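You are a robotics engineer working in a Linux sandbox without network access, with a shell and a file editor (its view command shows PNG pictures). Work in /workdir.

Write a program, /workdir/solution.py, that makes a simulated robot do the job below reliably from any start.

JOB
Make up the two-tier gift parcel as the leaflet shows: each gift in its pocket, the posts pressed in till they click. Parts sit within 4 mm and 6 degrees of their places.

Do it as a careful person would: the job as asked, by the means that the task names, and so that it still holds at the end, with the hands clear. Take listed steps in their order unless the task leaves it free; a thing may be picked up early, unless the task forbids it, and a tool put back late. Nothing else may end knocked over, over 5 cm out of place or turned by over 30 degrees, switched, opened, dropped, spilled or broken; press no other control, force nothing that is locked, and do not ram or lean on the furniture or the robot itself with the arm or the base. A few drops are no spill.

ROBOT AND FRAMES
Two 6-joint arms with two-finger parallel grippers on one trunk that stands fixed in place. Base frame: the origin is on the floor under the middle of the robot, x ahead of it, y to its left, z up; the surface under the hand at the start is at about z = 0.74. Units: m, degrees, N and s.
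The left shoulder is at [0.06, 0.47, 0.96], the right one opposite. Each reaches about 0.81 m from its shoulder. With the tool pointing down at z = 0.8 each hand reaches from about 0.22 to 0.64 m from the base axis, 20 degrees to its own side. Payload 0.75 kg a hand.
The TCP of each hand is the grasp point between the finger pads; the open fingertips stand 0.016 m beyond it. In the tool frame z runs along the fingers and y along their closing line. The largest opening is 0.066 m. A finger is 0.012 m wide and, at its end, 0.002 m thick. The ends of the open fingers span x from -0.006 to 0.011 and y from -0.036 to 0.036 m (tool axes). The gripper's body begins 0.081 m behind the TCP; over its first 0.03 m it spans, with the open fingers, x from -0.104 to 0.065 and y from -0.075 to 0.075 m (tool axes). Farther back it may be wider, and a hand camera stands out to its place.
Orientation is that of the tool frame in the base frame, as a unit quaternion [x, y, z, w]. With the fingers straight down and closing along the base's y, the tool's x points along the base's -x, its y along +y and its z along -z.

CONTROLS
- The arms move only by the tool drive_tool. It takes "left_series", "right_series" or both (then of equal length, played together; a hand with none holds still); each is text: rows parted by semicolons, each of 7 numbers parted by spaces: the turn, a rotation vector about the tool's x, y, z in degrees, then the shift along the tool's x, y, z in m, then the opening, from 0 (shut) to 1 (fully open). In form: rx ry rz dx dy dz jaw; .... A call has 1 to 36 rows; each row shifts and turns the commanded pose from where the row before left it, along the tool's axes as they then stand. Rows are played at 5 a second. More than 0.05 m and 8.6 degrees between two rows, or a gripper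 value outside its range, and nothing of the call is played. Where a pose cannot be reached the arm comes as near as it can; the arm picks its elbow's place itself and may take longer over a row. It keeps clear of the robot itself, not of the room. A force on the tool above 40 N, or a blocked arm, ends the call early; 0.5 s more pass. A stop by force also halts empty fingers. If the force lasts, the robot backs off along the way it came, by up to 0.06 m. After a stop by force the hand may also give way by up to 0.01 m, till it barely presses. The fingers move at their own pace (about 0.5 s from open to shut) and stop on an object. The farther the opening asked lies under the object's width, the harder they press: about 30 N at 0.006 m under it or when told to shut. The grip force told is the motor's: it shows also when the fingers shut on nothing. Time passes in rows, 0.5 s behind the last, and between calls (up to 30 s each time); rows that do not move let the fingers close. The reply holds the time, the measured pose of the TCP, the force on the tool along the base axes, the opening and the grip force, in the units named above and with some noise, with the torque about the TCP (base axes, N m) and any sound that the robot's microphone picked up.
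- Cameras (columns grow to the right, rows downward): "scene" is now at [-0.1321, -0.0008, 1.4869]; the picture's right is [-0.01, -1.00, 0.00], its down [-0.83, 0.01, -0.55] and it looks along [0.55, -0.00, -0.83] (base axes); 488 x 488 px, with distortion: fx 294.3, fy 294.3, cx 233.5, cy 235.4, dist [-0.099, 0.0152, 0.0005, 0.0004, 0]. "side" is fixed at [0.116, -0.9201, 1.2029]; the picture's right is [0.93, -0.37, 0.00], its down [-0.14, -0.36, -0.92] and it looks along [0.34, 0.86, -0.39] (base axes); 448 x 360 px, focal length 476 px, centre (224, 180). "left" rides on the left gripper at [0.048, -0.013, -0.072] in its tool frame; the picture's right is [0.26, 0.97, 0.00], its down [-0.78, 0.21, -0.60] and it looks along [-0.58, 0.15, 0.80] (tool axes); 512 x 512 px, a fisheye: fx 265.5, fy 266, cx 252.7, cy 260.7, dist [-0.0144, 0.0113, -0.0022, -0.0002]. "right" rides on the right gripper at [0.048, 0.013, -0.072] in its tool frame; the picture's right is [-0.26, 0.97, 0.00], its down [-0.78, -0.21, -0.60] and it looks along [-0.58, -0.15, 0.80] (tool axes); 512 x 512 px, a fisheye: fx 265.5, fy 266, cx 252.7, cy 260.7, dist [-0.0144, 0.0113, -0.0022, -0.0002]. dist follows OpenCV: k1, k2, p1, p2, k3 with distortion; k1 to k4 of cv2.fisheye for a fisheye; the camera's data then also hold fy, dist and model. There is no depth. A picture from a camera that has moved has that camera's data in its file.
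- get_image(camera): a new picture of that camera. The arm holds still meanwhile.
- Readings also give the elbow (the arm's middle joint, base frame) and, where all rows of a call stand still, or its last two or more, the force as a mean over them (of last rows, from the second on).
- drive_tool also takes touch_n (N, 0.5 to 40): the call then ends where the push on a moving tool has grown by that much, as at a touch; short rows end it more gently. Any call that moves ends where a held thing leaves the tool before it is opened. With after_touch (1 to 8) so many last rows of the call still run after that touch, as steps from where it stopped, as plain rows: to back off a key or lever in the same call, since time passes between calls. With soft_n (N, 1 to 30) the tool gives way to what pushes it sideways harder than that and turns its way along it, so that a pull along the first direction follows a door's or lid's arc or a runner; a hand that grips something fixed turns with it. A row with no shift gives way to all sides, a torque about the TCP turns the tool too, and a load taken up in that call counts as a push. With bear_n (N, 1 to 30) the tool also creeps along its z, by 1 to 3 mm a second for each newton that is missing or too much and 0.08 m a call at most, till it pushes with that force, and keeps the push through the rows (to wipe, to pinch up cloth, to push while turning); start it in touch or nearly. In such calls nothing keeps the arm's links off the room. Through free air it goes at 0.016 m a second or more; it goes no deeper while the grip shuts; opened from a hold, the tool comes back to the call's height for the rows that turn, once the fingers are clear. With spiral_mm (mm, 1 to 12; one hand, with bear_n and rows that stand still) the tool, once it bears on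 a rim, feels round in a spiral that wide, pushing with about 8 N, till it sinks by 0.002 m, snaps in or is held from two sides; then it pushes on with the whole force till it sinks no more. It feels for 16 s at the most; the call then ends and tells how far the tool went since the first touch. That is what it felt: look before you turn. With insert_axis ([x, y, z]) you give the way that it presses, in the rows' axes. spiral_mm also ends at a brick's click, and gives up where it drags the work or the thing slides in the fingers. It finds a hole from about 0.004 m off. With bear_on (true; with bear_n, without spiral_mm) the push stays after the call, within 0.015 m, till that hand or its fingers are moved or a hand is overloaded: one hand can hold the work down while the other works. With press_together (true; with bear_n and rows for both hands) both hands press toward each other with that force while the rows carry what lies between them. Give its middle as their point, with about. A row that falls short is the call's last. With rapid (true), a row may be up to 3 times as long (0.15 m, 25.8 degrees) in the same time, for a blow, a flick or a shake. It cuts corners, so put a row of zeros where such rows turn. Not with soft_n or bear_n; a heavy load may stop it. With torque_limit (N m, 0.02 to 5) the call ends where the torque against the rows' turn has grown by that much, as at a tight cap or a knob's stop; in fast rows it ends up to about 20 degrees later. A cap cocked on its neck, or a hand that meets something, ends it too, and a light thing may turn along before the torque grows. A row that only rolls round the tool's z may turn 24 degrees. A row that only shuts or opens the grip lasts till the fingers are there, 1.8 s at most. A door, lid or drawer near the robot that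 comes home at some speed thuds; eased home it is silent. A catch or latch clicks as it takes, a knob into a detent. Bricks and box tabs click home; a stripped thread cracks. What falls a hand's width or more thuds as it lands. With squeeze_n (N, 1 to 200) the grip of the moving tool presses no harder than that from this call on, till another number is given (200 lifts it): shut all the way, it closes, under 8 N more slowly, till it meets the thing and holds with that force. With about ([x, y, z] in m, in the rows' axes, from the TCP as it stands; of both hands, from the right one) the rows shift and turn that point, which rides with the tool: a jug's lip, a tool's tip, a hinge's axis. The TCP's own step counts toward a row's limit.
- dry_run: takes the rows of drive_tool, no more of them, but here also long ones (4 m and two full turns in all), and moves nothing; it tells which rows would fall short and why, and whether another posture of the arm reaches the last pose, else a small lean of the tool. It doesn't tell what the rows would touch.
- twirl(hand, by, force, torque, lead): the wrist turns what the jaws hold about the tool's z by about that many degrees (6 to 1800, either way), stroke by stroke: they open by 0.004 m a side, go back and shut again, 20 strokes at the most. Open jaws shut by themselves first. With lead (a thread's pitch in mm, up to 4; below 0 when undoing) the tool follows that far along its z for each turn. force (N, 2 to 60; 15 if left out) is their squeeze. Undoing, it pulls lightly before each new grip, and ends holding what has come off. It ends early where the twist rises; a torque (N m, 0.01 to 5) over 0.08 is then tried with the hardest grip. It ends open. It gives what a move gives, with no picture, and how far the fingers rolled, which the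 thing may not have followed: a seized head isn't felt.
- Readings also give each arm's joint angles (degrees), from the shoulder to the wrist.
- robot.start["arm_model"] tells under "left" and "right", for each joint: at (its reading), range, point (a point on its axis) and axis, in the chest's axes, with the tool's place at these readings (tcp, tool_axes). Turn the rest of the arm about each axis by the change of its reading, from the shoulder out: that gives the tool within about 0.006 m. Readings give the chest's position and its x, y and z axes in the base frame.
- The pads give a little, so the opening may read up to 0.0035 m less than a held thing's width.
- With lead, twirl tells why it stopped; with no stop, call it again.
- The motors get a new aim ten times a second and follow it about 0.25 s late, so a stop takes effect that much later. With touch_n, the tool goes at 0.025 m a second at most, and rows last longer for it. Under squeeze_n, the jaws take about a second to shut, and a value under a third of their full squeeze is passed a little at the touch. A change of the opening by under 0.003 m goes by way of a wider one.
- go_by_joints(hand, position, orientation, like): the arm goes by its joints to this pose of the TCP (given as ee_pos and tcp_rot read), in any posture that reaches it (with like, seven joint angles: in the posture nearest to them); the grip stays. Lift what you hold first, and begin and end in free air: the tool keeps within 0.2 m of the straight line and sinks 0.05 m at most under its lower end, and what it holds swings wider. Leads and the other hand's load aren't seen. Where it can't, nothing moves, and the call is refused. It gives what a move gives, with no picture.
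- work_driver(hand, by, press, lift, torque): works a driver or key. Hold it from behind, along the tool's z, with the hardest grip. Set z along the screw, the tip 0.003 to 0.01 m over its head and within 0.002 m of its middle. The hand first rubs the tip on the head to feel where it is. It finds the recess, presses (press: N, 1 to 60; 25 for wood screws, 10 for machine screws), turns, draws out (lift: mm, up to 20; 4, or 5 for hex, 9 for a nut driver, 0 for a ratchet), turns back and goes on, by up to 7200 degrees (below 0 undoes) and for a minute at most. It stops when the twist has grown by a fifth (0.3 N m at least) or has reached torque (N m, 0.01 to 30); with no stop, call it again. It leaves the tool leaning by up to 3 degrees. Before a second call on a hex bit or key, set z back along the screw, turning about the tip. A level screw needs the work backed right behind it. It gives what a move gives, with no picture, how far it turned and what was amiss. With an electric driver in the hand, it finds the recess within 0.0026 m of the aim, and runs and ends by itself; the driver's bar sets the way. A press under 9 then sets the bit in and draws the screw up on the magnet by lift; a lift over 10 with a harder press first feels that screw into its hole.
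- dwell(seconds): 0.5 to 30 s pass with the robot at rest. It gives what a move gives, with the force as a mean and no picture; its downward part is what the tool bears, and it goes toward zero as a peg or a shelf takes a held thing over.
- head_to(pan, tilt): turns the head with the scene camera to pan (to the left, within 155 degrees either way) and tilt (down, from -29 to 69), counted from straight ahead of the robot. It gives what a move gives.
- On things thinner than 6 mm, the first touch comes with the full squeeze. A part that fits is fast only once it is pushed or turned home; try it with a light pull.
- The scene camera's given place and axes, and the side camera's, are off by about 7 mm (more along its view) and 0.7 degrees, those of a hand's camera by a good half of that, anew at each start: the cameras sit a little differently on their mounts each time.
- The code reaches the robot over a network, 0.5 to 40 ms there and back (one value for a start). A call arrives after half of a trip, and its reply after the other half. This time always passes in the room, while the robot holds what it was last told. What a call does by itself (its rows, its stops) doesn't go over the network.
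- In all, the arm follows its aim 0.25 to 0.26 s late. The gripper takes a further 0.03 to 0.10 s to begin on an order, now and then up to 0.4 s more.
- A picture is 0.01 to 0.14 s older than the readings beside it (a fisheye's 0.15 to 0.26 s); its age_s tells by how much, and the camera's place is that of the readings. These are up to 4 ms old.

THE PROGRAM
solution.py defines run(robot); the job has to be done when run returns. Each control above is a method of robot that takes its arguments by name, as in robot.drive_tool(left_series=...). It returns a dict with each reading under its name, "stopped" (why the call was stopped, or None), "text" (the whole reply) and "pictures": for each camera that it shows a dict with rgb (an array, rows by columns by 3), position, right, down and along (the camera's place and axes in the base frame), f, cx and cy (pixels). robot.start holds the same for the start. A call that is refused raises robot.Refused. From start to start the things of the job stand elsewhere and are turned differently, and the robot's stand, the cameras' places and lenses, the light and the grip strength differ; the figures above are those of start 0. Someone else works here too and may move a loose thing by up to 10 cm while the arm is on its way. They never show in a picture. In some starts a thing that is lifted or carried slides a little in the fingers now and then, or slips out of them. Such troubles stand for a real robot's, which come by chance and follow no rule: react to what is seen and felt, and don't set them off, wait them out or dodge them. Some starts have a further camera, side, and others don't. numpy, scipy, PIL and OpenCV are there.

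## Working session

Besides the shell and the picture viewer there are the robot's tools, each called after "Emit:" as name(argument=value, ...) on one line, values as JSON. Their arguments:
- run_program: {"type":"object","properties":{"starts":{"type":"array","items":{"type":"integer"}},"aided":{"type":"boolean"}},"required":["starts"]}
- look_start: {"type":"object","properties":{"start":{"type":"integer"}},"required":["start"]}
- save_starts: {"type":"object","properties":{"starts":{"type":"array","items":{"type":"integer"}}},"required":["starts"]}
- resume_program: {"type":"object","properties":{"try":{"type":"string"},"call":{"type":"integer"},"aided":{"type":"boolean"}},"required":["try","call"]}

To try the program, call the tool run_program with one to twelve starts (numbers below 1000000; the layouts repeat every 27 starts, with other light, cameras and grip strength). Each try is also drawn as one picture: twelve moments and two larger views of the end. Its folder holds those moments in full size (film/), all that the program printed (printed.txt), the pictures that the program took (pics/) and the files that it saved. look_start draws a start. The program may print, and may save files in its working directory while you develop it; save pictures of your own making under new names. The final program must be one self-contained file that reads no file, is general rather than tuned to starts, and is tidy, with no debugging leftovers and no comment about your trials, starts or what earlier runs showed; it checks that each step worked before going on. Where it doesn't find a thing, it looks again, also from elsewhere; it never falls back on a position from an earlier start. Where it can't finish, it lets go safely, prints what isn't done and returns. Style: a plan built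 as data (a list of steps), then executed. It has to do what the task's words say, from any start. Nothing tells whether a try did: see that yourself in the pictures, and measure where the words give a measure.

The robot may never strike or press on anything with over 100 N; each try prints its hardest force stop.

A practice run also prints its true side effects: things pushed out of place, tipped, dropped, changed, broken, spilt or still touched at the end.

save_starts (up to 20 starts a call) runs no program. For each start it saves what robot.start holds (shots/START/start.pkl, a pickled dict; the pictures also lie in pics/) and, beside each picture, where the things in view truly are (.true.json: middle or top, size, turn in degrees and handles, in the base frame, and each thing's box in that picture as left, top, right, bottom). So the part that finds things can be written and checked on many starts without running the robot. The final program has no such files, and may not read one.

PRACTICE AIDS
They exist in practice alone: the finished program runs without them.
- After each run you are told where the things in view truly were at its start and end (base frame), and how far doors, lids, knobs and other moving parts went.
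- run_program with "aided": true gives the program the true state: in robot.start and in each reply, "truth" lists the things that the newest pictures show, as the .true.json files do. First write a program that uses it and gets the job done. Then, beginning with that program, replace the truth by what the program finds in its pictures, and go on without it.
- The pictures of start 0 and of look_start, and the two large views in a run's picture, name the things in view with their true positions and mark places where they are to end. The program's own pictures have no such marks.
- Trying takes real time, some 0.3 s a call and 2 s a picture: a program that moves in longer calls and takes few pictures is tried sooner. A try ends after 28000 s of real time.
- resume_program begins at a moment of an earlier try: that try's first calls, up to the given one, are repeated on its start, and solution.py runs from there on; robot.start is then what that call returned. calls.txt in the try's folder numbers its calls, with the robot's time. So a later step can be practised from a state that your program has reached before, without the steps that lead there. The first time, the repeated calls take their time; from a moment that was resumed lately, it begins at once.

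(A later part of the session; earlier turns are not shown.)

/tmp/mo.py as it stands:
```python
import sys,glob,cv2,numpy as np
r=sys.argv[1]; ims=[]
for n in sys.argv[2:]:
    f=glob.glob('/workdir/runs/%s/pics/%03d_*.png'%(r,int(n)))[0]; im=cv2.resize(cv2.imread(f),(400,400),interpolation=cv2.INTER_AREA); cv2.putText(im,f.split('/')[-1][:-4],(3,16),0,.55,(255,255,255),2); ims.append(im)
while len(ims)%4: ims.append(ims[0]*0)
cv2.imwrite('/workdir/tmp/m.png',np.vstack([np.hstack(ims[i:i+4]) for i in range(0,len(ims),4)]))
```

```bash
cd /workdir/dev; cat src/a_head.py src/d_arm.py src/h_world.py
```

```text
"""Makes up the two-tier gift parcel of the leaflet.

Lengths are in metres and angles in degrees; a pose is a 4 x 4 matrix in the base frame.
"""
import contextlib
import copy
import functools
import itertools
from collections import Counter
from dataclasses import dataclass, replace

import cv2
import numpy as np
from scipy.optimize import least_squares
from scipy.spatial import ConvexHull, cKDTree
from scipy.spatial.transform import Rotation

cv2.setNumThreads(1)

MM = 0.001
TABLE = 0.74


class Trouble(Exception):
    """A step did not work."""


class Shifted(Trouble):
    """A part is a little away from where a move was planned for."""



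# ---------------------------------------------------------------- arms

UPPER_ARM = np.array([0.06, 0.0, 0.3])
FOREARM = 0.3
HAND = 0.2
FULL_REACH = 0.6
OPENING = 0.066
JOINT_RANGES = np.array([[-95, -60, 0, -130, 13, -163], [95, 69.5, 150, 130, 118, 163]])
# By how much the command must lead each joint to keep it turning down (first row) or up, and
# what each metre of the arm's extension and each newton of load add to that.
LEADS = np.array([[-0.12, -0.7, -0.9, -0.22, -0.38, -0.3], [0.12, 0.35, 0.1, 0.22, 0.35, 0.3]])
LEADS_BY_EXTENSION = np.array([[0, -3.6, 0, 0, 0, 0], [0, -1.15, 0, 0, 0, 0]])
LEADS_BY_LOAD = np.array([[0, -0.26, -0.07, 0, 0, 0], [0, -0.08, -0.05, 0, 0, 0]])
RELUCTANCE = np.diag([3.0, 1.0, 6.0, 2.5, 1.0, 1.0])      # of each joint, to be used for fine steps
SHOULDERS = {"left": np.array([0.06, 0.47, 0.96]), "right": np.array([0.06, -0.47, 0.96])}
PARKED = {"left": np.array([5.0, -20, 105, 0, 90, 0]), "right": np.array([-5.0, -20, 105, 0, 90, 0])}
HOME = 6 * MM       # a part that stops less than this above its goal has found its way in
TOUCH = 5.0         # newtons: a push that the joints' friction cannot feign
FIRM = 22.0         # newtons: the hardest push that a part is given


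def chain(joints):
    """The tool's pose as seen from the shoulder."""
    q = np.moveaxis(joints, -1, 0)
    return (turn("z", q[0]) @ turn("y", q[1]) @ shift(*UPPER_ARM) @ turn("y", q[2]) @ shift(z=FOREARM)
            @ turn("z", q[3]) @ turn("y", q[4]) @ turn("z", q[5]) @ shift(z=HAND))


def unchain(pose):
    wrist, upper = pose[..., :3, 3] - HAND * pose[..., :3, 2], norm(UPPER_ARM)
    crook = np.arctan2(UPPER_ARM[0], UPPER_ARM[2])
    bend = np.arccos(np.clip((norm(wrist) ** 2 - upper ** 2 - FOREARM ** 2) / (2 * upper * FOREARM), -1, 1))
    rise = np.arctan2(norm(wrist[..., :2]), wrist[..., 2])
    rise = rise - np.arctan2(FOREARM * np.sin(bend), upper + FOREARM * np.cos(bend))
    q1, q2, q3 = heading(wrist), np.degrees(rise - crook), np.degrees(bend + crook)
    hand = turn("y", -q2 - q3) @ turn("z", -q1) @ pose
    roll = np.degrees(np.arctan2(hand[..., 2, 1], -hand[..., 2, 0]))
    return np.stack([q1, q2, q3, heading(hand[..., :3, 2]), lean(hand), roll], axis=-1)


def camera_pose(picture):
    pose = shift(*picture["position"])
    pose[:3, :3] = Rotation.from_matrix(np.c_[picture["right"], picture["down"], picture["along"]]).as_matrix()
    return pose


class Link:
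    """The robot, with its newest readings."""

    def __init__(self, robot):
        self.robot, self.reply, self.clicks = robot, robot.start, 0

    def call(self, control, **arguments):
        try:
            self.reply = getattr(self.robot, control)(**arguments)
        except self.robot.Refused as refusal:
            raise Trouble(f"{control} was refused: {refusal}") from refusal
        self.clicks += any(line.startswith("heard") and ("snap" in line or "click" in line)
                           for line in self.reply["text"].splitlines())

    def picture(self, camera):
        return self.robot.get_image(camera=camera)["pictures"][camera]


class Arm:
    """One arm: its calibration, and motion that allows for joint friction.

    Joint angles are those that the motors read; poses are true ones unless called told or aim.
    """

    def __init__(self, link, side):
        self.link, self.side, self.shoulder = link, side, SHOULDERS[side]
        self.base = self.told_base = shift(*self.shoulder)
        self.mount = self.told_mount = inverse(self.told_pose) @ camera_pose(self.reply["pictures"][side])
        self.flange = np.eye(4)
        self.balance = 1.0              # gains that undo the camera's colour cast
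        self.offsets = np.zeros(6)      # true joint angles less the read ones
        self.aim = self.told_pose       # the commanded pose
        self.aim_known = False
        self.jaw = 1.0
        self.load = None                # the part in the hand
        self.held_width = 0.0
        self.learnt_leads = LEADS.copy()

    def forward(self, joints):
        return self.base @ chain(joints + self.offsets) @ self.flange

    def solve(self, pose):
        return unchain(inverse(self.base) @ pose @ inverse(self.flange)) - self.offsets

    def told_joints(self, pose):
        return unchain(inverse(self.told_base) @ pose)

    def wrist(self, pose):
        """From the shoulder to the wrist."""
        return carry(pose @ inverse(self.flange), [0, 0, -HAND]) - self.base[:3, 3]

    def reaches(self, pose):
        """Whether the pose lies within reach and well away from joint ends and a straight wrist."""
        joints, wrist = self.solve(pose), self.wrist(pose)
        return ((norm(wrist) < FULL_REACH) & (norm(wrist[..., :2]) > 0.17)
                & (joints == np.clip(joints, *JOINT_RANGES)).all(-1))

    def nearest(self, pose):
        """Joint angles for a pose. A lack of reach is made up by tilting the hand, then by drawing it in."""
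        wrist = self.wrist(pose)
        pivot = shift(*(pose[..., :3, 3] - [0, 0, 0.04]).T) @ turn("z", heading(wrist))
        pose = pivot @ turn("y", -np.clip(np.degrees((norm(wrist) - FULL_REACH) / HAND), 0, 4)) @ inverse(pivot) @ pose
        wrist, lowest_elbow = self.wrist(pose), carry(turn("y", JOINT_RANGES[1, 1] + self.offsets[1]), UPPER_ARM)
        drop = np.clip(lowest_elbow[2] - wrist[..., 2], 0, FOREARM)
        span = np.minimum(np.sqrt(FULL_REACH ** 2 - wrist[..., 2] ** 2),
                          lowest_elbow[0] + np.sqrt(FOREARM ** 2 - drop ** 2))
        excess = np.maximum(norm(wrist[..., :2]) - span, 0)
        return np.clip(self.solve(shift(*(-unit(wrist[..., :2]).T * excess)) @ pose), *JOINT_RANGES)

    def strain(self, poses):
        """How awkward the poses are for the arm."""
        q = self.solve(poses).T
        return (0.7 * ((180 - lean(poses)) / 50) ** 2 + np.maximum(norm(self.wrist(poses)) - 0.585, 0) / 0.012
                + 0.3 * (q[3] / 90) ** 2 + 0.3 * (q[5] / 160) ** 4
                + np.maximum(22 - q[4], 0) / 12 + np.maximum(q[4] - 112, 0) / 10 + np.maximum(q[1] - 64, 0) / 6)

    def skin(self, joints, opening):
        """Points on the hand, the forearm and the load."""
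        poses = self.forward(joints)
        load = [carry(self.load.local, self.load.kind.shell)] if self.load else []
        forearm = self.base @ chain(joints * [1, 1, 1, 0, 0, 0]) @ shift(z=-HAND)
        return np.concatenate([carry(poses, np.vstack([BODY_SKIN, finger_skin(opening), *load])),
                               carry(forearm, block((-45, 45), (-35, 0, 35), range(-300, 1, 30)))], axis=-2)

    def bodies(self):
        return [(HAND_BODY, self.pose), *fingers_at(self.pose, self.width)]

    @property
    def reply(self):
        return self.link.reply

    @property
    def told_pose(self):
        pose = shift(*self.reply[self.side + "_ee_pos"])
        pose[:3, :3] = Rotation.from_quat(self.reply[self.side + "_tcp_rot"]).as_matrix()
        return pose

    @property
    def joints(self):
        return self.told_joints(self.told_pose)

    @property
    def pose(self):
        return self.forward(self.joints)

    @property
    def lead(self):
        return self.told_joints(self.aim) - self.joints

    @property
    def width(self):
        return self.reply[self.side + "_grip_width"]

    @property
    def holds(self):
        return self.width > 0.5 * self.held_width

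    @property
    def push(self):
        return self.reply[self.side + "_force"][2]

    def bears(self, push):
        """Whether the tool presses down so hard; the wrist can feign that, unless the shoulder is stalled too."""
        stalled = self.lead[1] > self.leads(self.joints)[1, 1] + 0.15
        return self.push > push + 7 * (not stalled)

    def play(self, commands, rests=0):
        """Plays commanded joint angles as rows."""
        rows, poses, aim = [], [], self.aim
        for goal in self.told_base @ chain(np.reshape(commands, (-1, 6))):
            step = untwist(inverse(aim) @ goal)
            count = int(max(norm(step[:3]) / 0.048, np.degrees(norm(step[3:])) / 8.3)) + 1
            for left in range(count, 0, -1):
                step = untwist(inverse(aim) @ goal) / left
                row = np.r_[np.degrees(step[3:]).round(1), step[:3].round(4)]
                aim = aim @ twist(np.r_[row[3:], np.radians(row[:3])])
                rows.append(row)
                poses.append(aim)
        rows += [np.zeros(6)] * rests
        poses += [aim] * rests
        for start in range(0, len(rows), 36):
            series = ";".join(" ".join(f"{value:.4f}" for value in (*row, self.jaw)) for row in rows[start:start + 36])
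            self.link.call("drive_tool", **{self.side + "_series": series})
            self.aim = poses[start:start + 36][-1]
            if self.reply["stopped"] or "out of reach" in self.reply["text"]:
                trace('  TEXT',[l for l in self.reply['text'].splitlines() if 'reach' in l or 'stopped' in l],len(rows),[self.told_joints(p) for p in poses[start:start+36][::3]],self.joints)  #D
                self.aim, self.aim_known = self.told_pose, False
                raise Trouble(self.reply["stopped"] or f"the {self.side} arm fell short")
            if self.load and not self.holds:
                raise Trouble(f"the {self.load.kind.name} has slipped out of the fingers")

    def leads(self, joints):
        """The leads at which the joints turn down, and up."""
        weight = self.load.kind.weight if self.load else 0.0
        return self.learnt_leads + LEADS_BY_EXTENSION * norm(chain(joints)[:2, 3]) + LEADS_BY_LOAD * weight

    def follow(self, path, rests=0, learn=False, trim=0.0):
        """Moves through joint angles, the command leading each joint by its friction; gives their shortfall."""
        lead, last, way, commands = np.clip(self.lead, *self.leads(self.joints) + trim), self.joints, np.zeros(6), []
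        for joints in path:
            moves = abs(joints - last) > 0.04
            way = np.where(moves, np.sign(joints - last), way)
            last = np.where(moves, joints, last)
            lead = np.select([way < 0, way > 0], self.leads(joints) + trim, lead)
            commands.append(joints + lead)
        self.play(commands, rests)
        if learn:
            ran = (path[-1] - path[len(path) // 2]) * way > 0.4
            self.learnt_leads += 0.15 * np.clip(self.lead - lead, -0.6, 0.6) * ran * [way < 0, way > 0]
        return path[-1] - self.joints

    def slide(self, *goals, step=10 * MM, swivel=4.0, **options):
        """Moves the tool along straight lines, by at most a step and a swivel in each row."""
        poses = [self.pose]
        for goal in goals:
            count = max(norm(goal[:3, 3] - poses[-1][:3, 3]) / step, angle_between(goal, poses[-1]) / swivel)
            poses += list(between(poses[-1], goal, int(count) + 1))
        return self.follow(self.nearest(np.array(poses[1:])), **options)

    def poise(self, goal, depth):
        """Brings the load to just above the rim behind which its goal lies, the shoulder going down."""
        entry = self.nearest(shift(z=depth) @ goal @ inverse(self.load.local))
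        entry[1] -= np.degrees(12 * MM / norm((goal[:3, 3] - self.shoulder)[:2]))
        self.follow(np.r_[np.linspace(self.joints, entry - [0, 0.3, 0, 0, 0, 0], 5)[1:], [entry]], rests=1)

    def miss(self, goal, mark):
        """How far the load is from its goal, measured at a mark on the goal, and how each joint changes that."""
        tools = self.forward(self.joints + np.r_[np.zeros((1, 6)), 0.1 * np.eye(6)])
        marks = tools @ self.load.local @ inverse(goal) @ mark
        errors = np.c_[marks[:, :3, 3] - mark[:3, 3], untwist(marks @ inverse(mark))[:, 3:]]
        return errors[0], (errors[1:] - errors[0]).T / 0.1

    def creep(self, slopes, weights, wanted, drop):
        """One small step: the shoulder lowers the load, while the other joints shift and turn it as wanted."""
        weighted = (slopes - np.outer(slopes[:, 1] / slopes[2, 1], slopes[2])).T * weights
        change = np.linalg.solve(weighted @ weighted.T + RELUCTANCE ** 2, weighted @ (wanted * weights))
        change[1] = max(-(drop + slopes[2] @ change) / slopes[2, 1], 0)
        self.play(self.told_joints(self.aim) + change)

    def land(self, goal, depth, push=TOUCH, lowest=-8 * MM):
        """Lowers the load to its goal, which lies a depth below a rim, till it meets the push or is lowest.

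        On the way, the point at which it will meet the rim is trimmed. Where it bears on the rim, it is
        eased off and set a little aside. Tells how far above the goal it has stopped.
        """
        corners = carry(goal, self.load.kind.corners) - goal[:3, 3]
        foot = shift(z=corners[:, 2].min()) @ goal
        half_length = norm(corners[:, :2]).max() if self.load.kind.turns else 0.0
        weights, patience = np.array([1, 1, 0, 0.01, 0.01, half_length]) / (0.1 * MM), 8
        nudges = np.r_[np.zeros((1, 6)), np.c_[ring(0.8 * MM, 5), ring(0.007, 5)[:, [2, 2, 1]]][[0, 2, 4, 1, 3]]]
        for _ in range(90):
            error, slopes = self.miss(goal, foot)
            height, arc = error[2] - depth, slopes[:, 1] / slopes[2, 1]
            astray = error - arc * max(height, 0) - nudges[0]
            trace('   land h%.1f'%(height*1e3),astray[:2]*1e3,np.degrees(astray[3:]),'F',self.reply[self.side+'_force'],self.lead[1:3])  #D
            if error[2] < lowest:
                break
            if self.bears(push - self.load.kind.weight):
                if not depth or error[2] < HOME or len(nudges) == 1:
                    break
                trace('  peck h%.1f'%(height*1e3),error[:2]*1e3,'%.1f'%np.degrees(error[5]))  #D
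                self.follow(self.joints + np.outer([2, 3, 3, 2], [0, MM / slopes[2, 1], 0, 0, 0, 0]))
                nudges, patience = nudges[1:], 6
            elif height < -3 * MM:
                self.creep(slopes, weights, arc * 3 * MM - 0.15 * astray, 3 * MM)
            else:
                wait = depth > 0 and 0 < height < 4 * MM and norm(astray * weights) > 5.5 and patience > 0
                patience -= wait
                self.creep(slopes, weights, -0.6 * astray, 0.0 if wait else 2 * MM)
        return error[2]

    def press_home(self, clicks):
        """Presses the load down till more than so many clicks have been heard; tells whether they have."""
< truncated lines 312-320 >
...g in holes till they lie against opposite walls, so that it cannot lean."""
        for share in 0.5, 0.5, 0, 0:
            error, slopes = self.miss(goal, goal)
            trace('   wedge',error[:3]*1e3,np.degrees(error[3:]),'F',self.reply[self.side+'_force'],self.lead)  #D
            wanted = np.r_[-0.5 * error[:5], np.radians(share * angle)]
            self.creep(slopes, np.array([1, 1, 0, 0.01, 0.01, 0.1]) / (0.1 * MM), wanted, 0.0)

    def anchor(self):
        """Gives the arm an absolute command, so that its aim is known exactly. Needs free air."""
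        if not self.aim_known:
            aim = self.told_pose
            self.link.call("go_by_joints", hand=self.side, position=self.reply[self.side + "_ee_pos"],
                           orientation=self.reply[self.side + "_tcp_rot"])
            self.aim, self.aim_known = aim, True

    def set_jaw(self, width, rests=2):
        self.jaw = float(np.clip(width / OPENING, 0, 1))
        self.play([], rests)


# ---------------------------------------------------------------- what stands where

SURE, FAIRLY_SURE = 0.3, 0.2      # how sure a new find must be, and how sure one in the expected place
VERY_SURE = 0.45                  # how sure the find of an empty tray must be, whose edges all show well


@dataclass(eq=False)
class Seat:
    """A part's place in a tray."""
    kind: Kind
    tray: Tray
    local: np.ndarray       # the part's pose in the tray's frame
    depth: float            # how far it goes in
    clicks: bool = False
    wedge: float = 0.0      # the turn that sets its legs against the walls of their holes

    @property
    def in_parcel(self):
        """The part's pose in the large tray's frame."""
        return self.local if self.tray is LARGE_TRAY else UPPER_TIER.local @ self.local


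def seats(kinds, tray, hollows, depth=None, **options):
    depth = depth or tray.depth
    return [Seat(kind, tray, shift(hollow.x * MM, hollow.y * MM, kind.foot - depth), depth, **options)
            for kind, hollow in zip(kinds, hollows)]


@dataclass(eq=False)
class Part:
    kind: Kind
    local: np.ndarray       # the pose in the host's frame
    host: object = None     # the tray that it sits in, or the arm that holds it
    seat: Seat = None

    @property
    def pose(self):
        return self.host.pose @ self.local if self.host else self.local

    @pose.setter
    def pose(self, pose):
        self.local = inverse(self.host.pose) @ pose if self.host else pose

    def attach(self, host, seat=None):
        pose = self.pose
        self.host, self.seat = host, seat
        self.pose = pose


class Terrain:
    """The heights of bodies on the table, each grown by several margins."""

    MARGINS = np.array([1.5, 4, 8, 16]) * MM
    CELL, CORNER, SHAPE = 2 * MM, np.array([0.0, -0.8]), np.array([500, 800])

    def __init__(self, fixed, movable=()):
        self.movable = list(movable)
        self.heights = np.tile(np.float32(TABLE + self.MARGINS), (*self.SHAPE, 1))
        self.owners = np.full(self.heights.shape, -1, np.int8)
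        owned = [(-1, *body) for body in fixed] + [(index, part.kind, part.pose) for index, part in enumerate(movable)]
        for owner, solid, pose in owned:
            for corners, planes in zip(solid.pieces, solid.planes):
                self.add(owner, carry(pose, corners), planes @ inverse(pose))

    def add(self, owner, corners, planes):
        low, high = self.cells(np.array([corners.min(0) - 0.02, corners.max(0) + 0.02]))
        window = tuple(map(slice, low, high))
        places = np.dstack(np.mgrid[window]) * self.CELL + self.CORNER
        slopes = np.where(abs(planes[:, 2]) < 1e-6, 1e-6, planes[:, 2])
        limits = (self.MARGINS[:, None] - (places @ planes[:, :2].T + planes[:, 3])[:, :, None]) / slopes
        top, bottom = limits[..., slopes > 0].min(-1), limits[..., slopes < 0].max(-1)
        higher = (top > bottom) & (top > self.heights[window])
        self.heights[window][higher], self.owners[window][higher] = top[higher], owner

    def cells(self, points):
        return np.clip(np.int32((points[..., :2] - self.CORNER) / self.CELL + 0.5), 0, self.SHAPE - 1)

    def under(self, points):
        """The height of what lies under the points."""
        return self.heights[(*np.moveaxis(self.cells(points), -1, 0), 0)] - self.MARGINS[0]

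    def room(self, points):
        """How many of the margins each point keeps."""
        return (points[..., 2:] > self.heights[tuple(np.moveaxis(self.cells(points), -1, 0))]).sum(-1)

    def hits(self, points, margins):
        """For each set of points, which movable parts, and last whether any fixed body, are within the margins."""
        where = *np.moveaxis(self.cells(points), -1, 0), margins
        inside, hit = points[..., 2] < self.heights[where], np.zeros((len(points), len(self.movable) + 1), bool)
        hit[inside.nonzero()[0], self.owners[where][inside]] = True
        return hit


class World:
    """What is known to stand on the table."""

    def __init__(self):
        self.parts, self.fixtures, self.edge = [], {}, None
        self.under_way = False      # whether any part has been picked up

    def loose(self, kind):
        return [part for part in self.parts if part.kind is kind and not part.host]

    def tray(self, kind):
        for part in self.parts:
            if part.kind is kind:
                return part
        raise Trouble(f"the {kind.name} is not found")

    def forget(self, part):
        """Leaves a part to be sought anew; a tray is sought where it was."""
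        if not isinstance(part.kind, Tray):
            self.parts.remove(part)

    def seated(self, seat):
        return any(part.seat is seat for part in self.parts)

    def covered(self, part):
        """Whether a part sits under the small tray or under the arch, be that well seated or not."""
        return any(other.kind is cover.kind and norm((other.pose - self.place_of(cover))[:3, 3]) < 0.03
                   for cover, below in ((UPPER_TIER, LOWER_TIER), (*HANDLE, SWEETS + GREETING)) if part.seat in below
                   for other in self.parts)

    def bodies(self, but=()):
        return [(part.kind, part.pose) for part in self.parts if part not in but] + list(self.fixtures.items())

    def screens(self, but=()):
        """The bodies that can hide a part."""
        return [body for body in self.bodies(but) if body[0] not in (GIFT_BOARD, PARTS_BOARD, WALLS, TRUNK)]

    def terrain(self, but=(), more=()):
        movable = [part for kind in GIFTS for part in self.loose(kind) if part not in but]
        return Terrain([*self.bodies([*but, *movable]), *more], movable)

    def inland(self, points):
        """How far the points lie from the table's near edge."""
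        return carry(inverse(self.edge), points)[..., 0]

    def on_board(self, points):
        """Which points lie over a board."""
        def over(board):
            inside = carry(inverse(self.fixtures[board]), points) * [1, 1, 0] - [0, 0, BOARD / 2]
            return board.distance(inside) < -MM

        return over(GIFT_BOARD) | over(PARTS_BOARD)

    def settled(self, kind, pose):
        """The nearby pose in which a part rests flat on the table or a board, if there is one."""
        up, flat = pose[2, :3], kind.flat_side(pose)
        rest = pose @ twist(np.r_[0, 0, 0, unit(np.cross(flat, up)) * np.arccos(min(flat @ up, 1))])
        points = carry(rest, kind.points)
        points = points[points[:, 2] < points[:, 2].min() + MM]
        share = self.on_board(points).mean()
        drop = points[:, 2].min() - TABLE - BOARD * (share > 0)
        return shift(z=-drop) @ rest if flat @ up > 0.985 and abs(drop) < 4.5 * MM and not 0 < share < 0.6 else None

    def refit(self, part, views, least=FAIRLY_SURE):
        """Fits a part anew where it is thought to rest; gives how sure that is, or 0 if it is not sure enough."""
        kind, screens = part.kind, self.screens([part])
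        views, settled = best_views(views, kind, part.pose, screens), self.settled(kind, part.pose)
        if isinstance(kind, Tray):
            doubts = spread(1.5, 1.5, 1, 0.3, 0.3, 0.4), spread(8, 8, 1, 0.3, 0.3, 5)
        else:
            tilt = 1.5 if settled is None else 0.4
            doubts = [spread(2, 2, 1, tilt, tilt, 3), spread(8, 8, 1, tilt, tilt, 12)]
            doubts += [spread(8, 8, 4, 6, 6, 12)] * (len(views) > 1)
        floor = TABLE + BOARD * self.on_board(carry(part.pose, kind.corners)).all() - 4 * MM
        sureness, pose = track(kind, part.pose if settled is None else settled, views, screens, doubts, floor=floor)
        trace('  refit',kind.name,len(views),'%.2f'%sureness,off(pose,part.pose),'loose'*track.loose,'unsettled'*(settled is None)); [shot(v,'refit %s %.2f'%(kind.name,sureness),(kind,pose),(kind,part.pose)) for v in views[:2]]  #D
        if sureness <= least:
            return 0.0
        part.pose = pose
        return sureness

    def landmarks(self, tray):
        """A tray and the parts that are fast in it."""
        return [(part.kind, part.pose) for part in self.parts
                if part is tray or (part.host is tray and part.seat.clicks)]

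    def shows_contents(self, tray, views):
        """Whether most of the parts in a tray that are in sight show where they should."""
        shown = []
        for part in self.parts:
            screens = self.screens([part])
            if part.host is tray and any(in_sight(view, part.kind, part.pose, screens) > 0.3 for view in views):
                shown.append(part.kind.filling(part.pose, views, screens) > SURE)
        trace('  contents',shown)  #D
        return sum(shown) > 0.6 * len(shown)

    def fit_in_seat(self, part, views):
        """How surely the views show a seated part, and at which pose; one that is out of sight is taken to sit."""
        kind, screens = part.kind, self.screens([part])
        views = [view for view in views if in_sight(view, kind, part.pose, screens) > 0.3]
        if not views:
            return SURE, part.pose
        sureness, pose = track(kind, part.pose, best_views(views, kind, part.pose, screens, 4), screens,
                               (spread(1.5, 1.5, 1, 1, 1, 2), spread(8, 8, 10, 8, 8, 8)), lead=1.7)
        trace('  sits',part.kind.name,len(views),'%.2f'%sureness,off(pose,part.pose),'loose'*track.loose); shot(views[0],'sits %s %.2f'%(part.kind.name,sureness),(part.kind,pose),(part.kind,part.pose))  #D
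        return sureness, pose

    def lies_in(self, seat, pose):
        """Whether a part at the pose is near enough to its place in the seat."""
        kind, place = seat.kind, self.place_of(seat)
        mark, slack = (np.zeros(3), 3.8 * MM) if seat.wedge else (kind.middle, 5.5 * MM)
        angle = angle_between(pose @ kind.symmetries, place).min() if kind.turns else lean(pose)
        return norm(carry(pose, mark) - carry(place, mark)) < slack and angle < 8

    def sits(self, part, views):
        """Whether a part is in its seat, unless the views clearly show otherwise."""
        sureness, pose = self.fit_in_seat(part, views)
        return sureness > 0.7 * FAIRLY_SURE and self.lies_in(part.seat, pose)

    def assign_seat(self, part):
        """Takes a part as seated if it is found lying in a seat for it that needs no click."""
        for seat in SEATS:
            if seat.kind is part.kind and not seat.clicks and self.lies_in(seat, part.pose):
                part.local, part.host, part.seat = seat.local, self.tray(seat.tray), seat

    def confirm(self, part, views):
        """Checks on a known part, which may have left its seat or its place altogether."""
        if self.covered(part) or (part.seat and self.sits(part, views)):
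            return
        if part.seat:
            part.local, part.host, part.seat = self.fit_in_seat(part, views)[1], None, None
        if self.refit(part, views):
            self.assign_seat(part)
        else:
            self.forget(part)

    def lacking(self):
        """The kinds of the parts whose whereabouts are not known."""
        return list((Counter(seat.kind for seat in SEATS) - Counter(part.kind for part in self.parts)).elements())

    def place_of(self, seat):
        return self.tray(seat.tray).pose @ seat.local

    def seek(self, views, least, doubtful=()):
        """Looks for the parts that are lacking, also at doubtful finds; gives the best doubtful find of each kind."""
        kinds = self.lacking()
        ground = grid(MAP_XS[::2], MAP_YS[::2], [0.0]).reshape(len(MAP_XS[::2]), -1, 3)
        supports = [body for body in self.bodies() if body[0] not in (HOLDERS, LEAFLET, WALLS)]
        ground[..., 2] = Terrain(supports).under(ground)
        left, right = (norm((ground - shoulder)[..., :2]) for shoulder in SHOULDERS.values())
        off_leaflet = LEAFLET.distance(carry(inverse(self.fixtures[LEAFLET]), ground + [0, 0, 0.02])) > 0
        possible, screens = ((left < 0.88) | (right < 0.62)) & (self.inland(ground) > 0) & off_leaflet, self.screens()
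        finds = [(*refine(kind, pose, best_views(views, kind, pose, screens), screens), kind)
                 for kind, pose in doubtful]
        finds = [(sureness * plausibility(kind, pose), pose, kind) for sureness, pose, kind in finds]
        for kind in dict.fromkeys(kinds):
            votes = np.max([votes_for(kind, rest, ground, views) for rest in kind.rests[:2]], axis=0)
            likely = possible & (votes > max(0.02, 0.25 * votes[possible].max()))
            places = peaks(votes[likely], ground[likely], kinds.count(kind) + 5, 0.035)
            places += [carry(self.fixtures[HOLDERS], place) for place in HOLDER_PLACES.get(kind, ())]
            places += [self.place_of(seat)[:3, 3] - [0, 0, kind.foot] for seat in SEATS
                       if self.under_way and seat.kind.foot == kind.foot and not self.seated(seat)]
            finds += [(*examine(kind, place, views, screens), kind) for place in places]
        doubtful = {}
        for sureness, pose, kind in sorted(finds, key=first, reverse=True):
            if sureness > 0 and kind in kinds and self.has_room(kind, pose):
                trace('  find',kind.name,'%.2f'%sureness,pose[:3,3]*1e3,'lean %.0f'%lean(pose),'+' if sureness > least else '')  #D
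                if sureness > least:
                    self.parts.append(Part(kind, pose))
                    self.assign_seat(self.parts[-1])
                    kinds.remove(kind)
                else:
                    doubtful.setdefault(kind, pose)
        return list(doubtful.items())

    def has_room(self, kind, pose):
        """Whether a part could be at the pose, or a little higher, without lying inside something known."""
        points = carry(shift(z=4 * MM) @ pose, kind.skin)
        inside = [solid.contains(carry(inverse(at), points)) for solid, at in self.bodies() if solid is not HOLDERS]
        return np.any([points[:, 2] < TABLE, *inside], axis=0).mean() < 0.15
```

```bash
cd /workdir; python3 /tmp/mo.py 054_start274 901 903 904 925 928 931 934 936; cp tmp/m.png tmp/m1.png; python3 /tmp/mo.py 054_start279 929 931 932 950 953 956 959 961; cp tmp/m.png tmp/m2.png
```

```text
(no output)
```

View /workdir/tmp/m1.png

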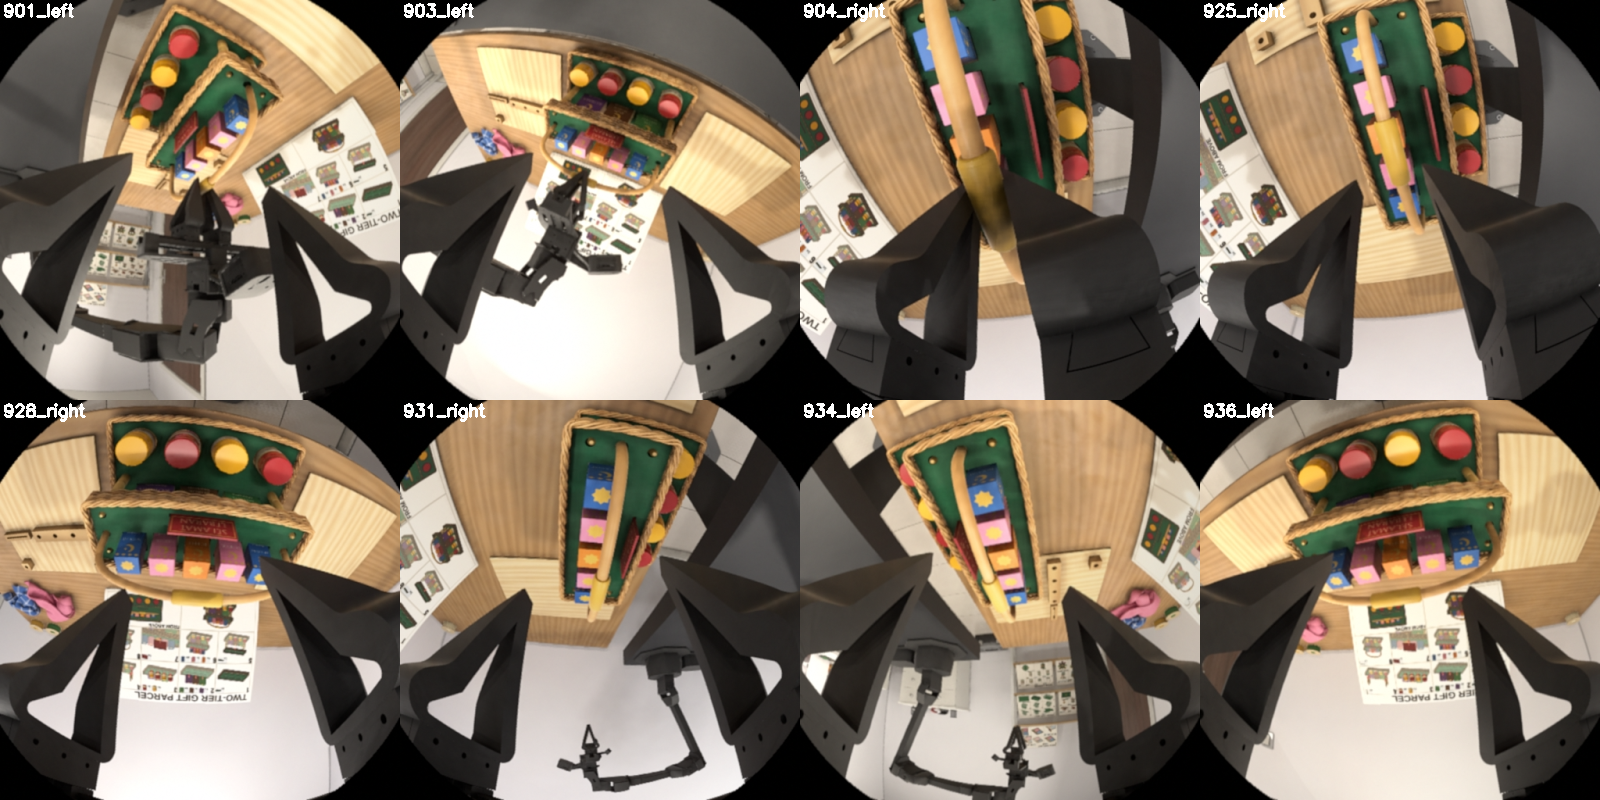

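View /workdir/tmp/m2.png

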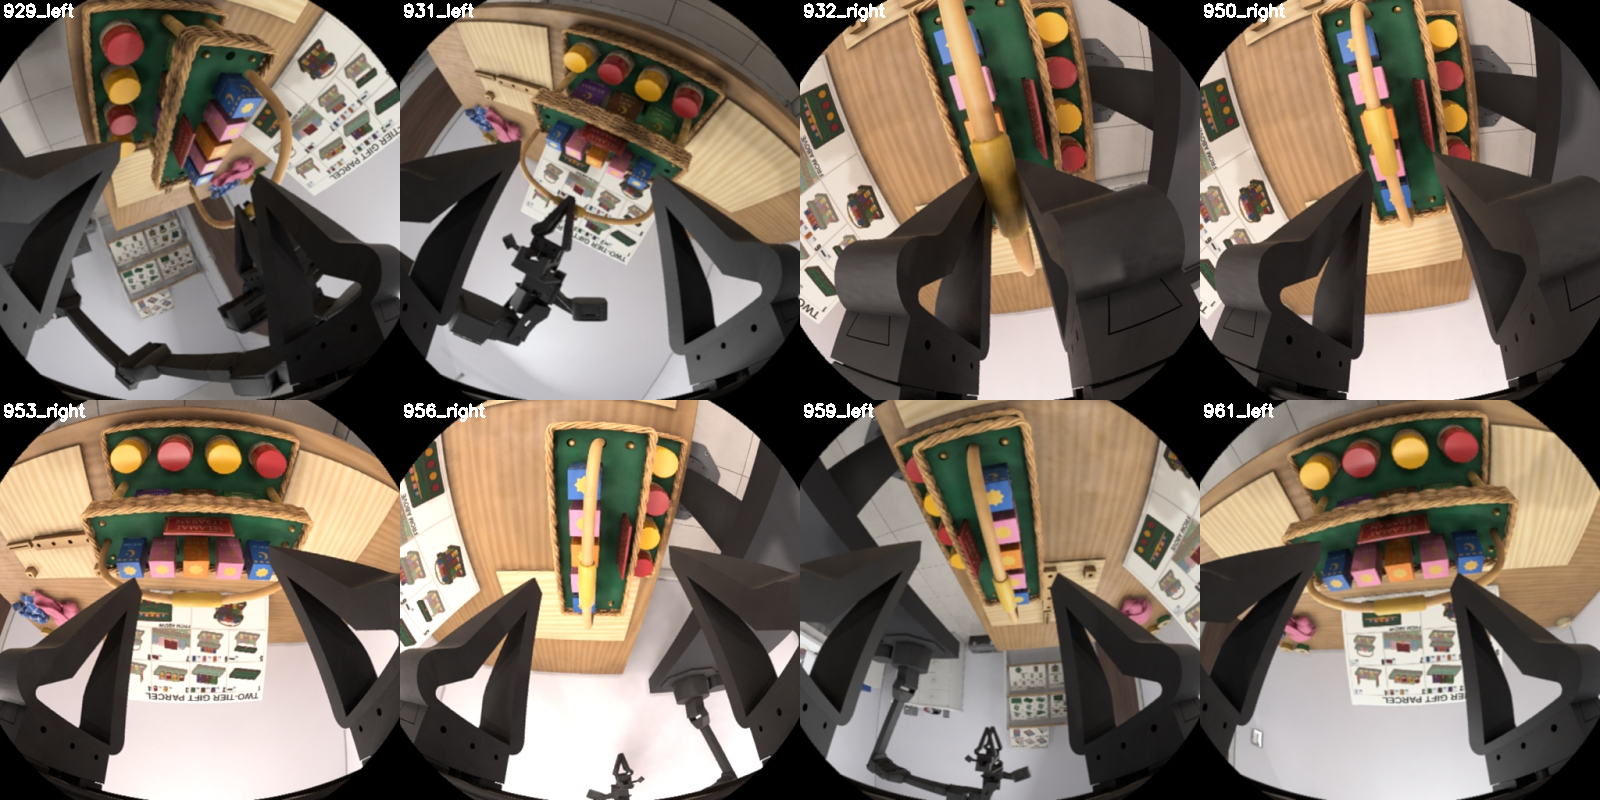

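```bash
cd /workdir; cmp solution.py dev/final_054.py && cmp solution.py runs/054_start270/solution.py; grep -nEi 'trial|practi[cs]e|earlier run|start [0-9]|truth|open\(|pickle|imwrite|imread|np\.load|np\.save|TODO|debug|sleep' solution.py; grep -n 'print(' solution.py
```

```text
605:    def open(self):
2313:            print(f"Could not {words}: {trouble}.")
2326:        print("Not done: " + "; ".join(words for words, *_ in undone) + ".")
2328:        print("The parcel is made up.")
```

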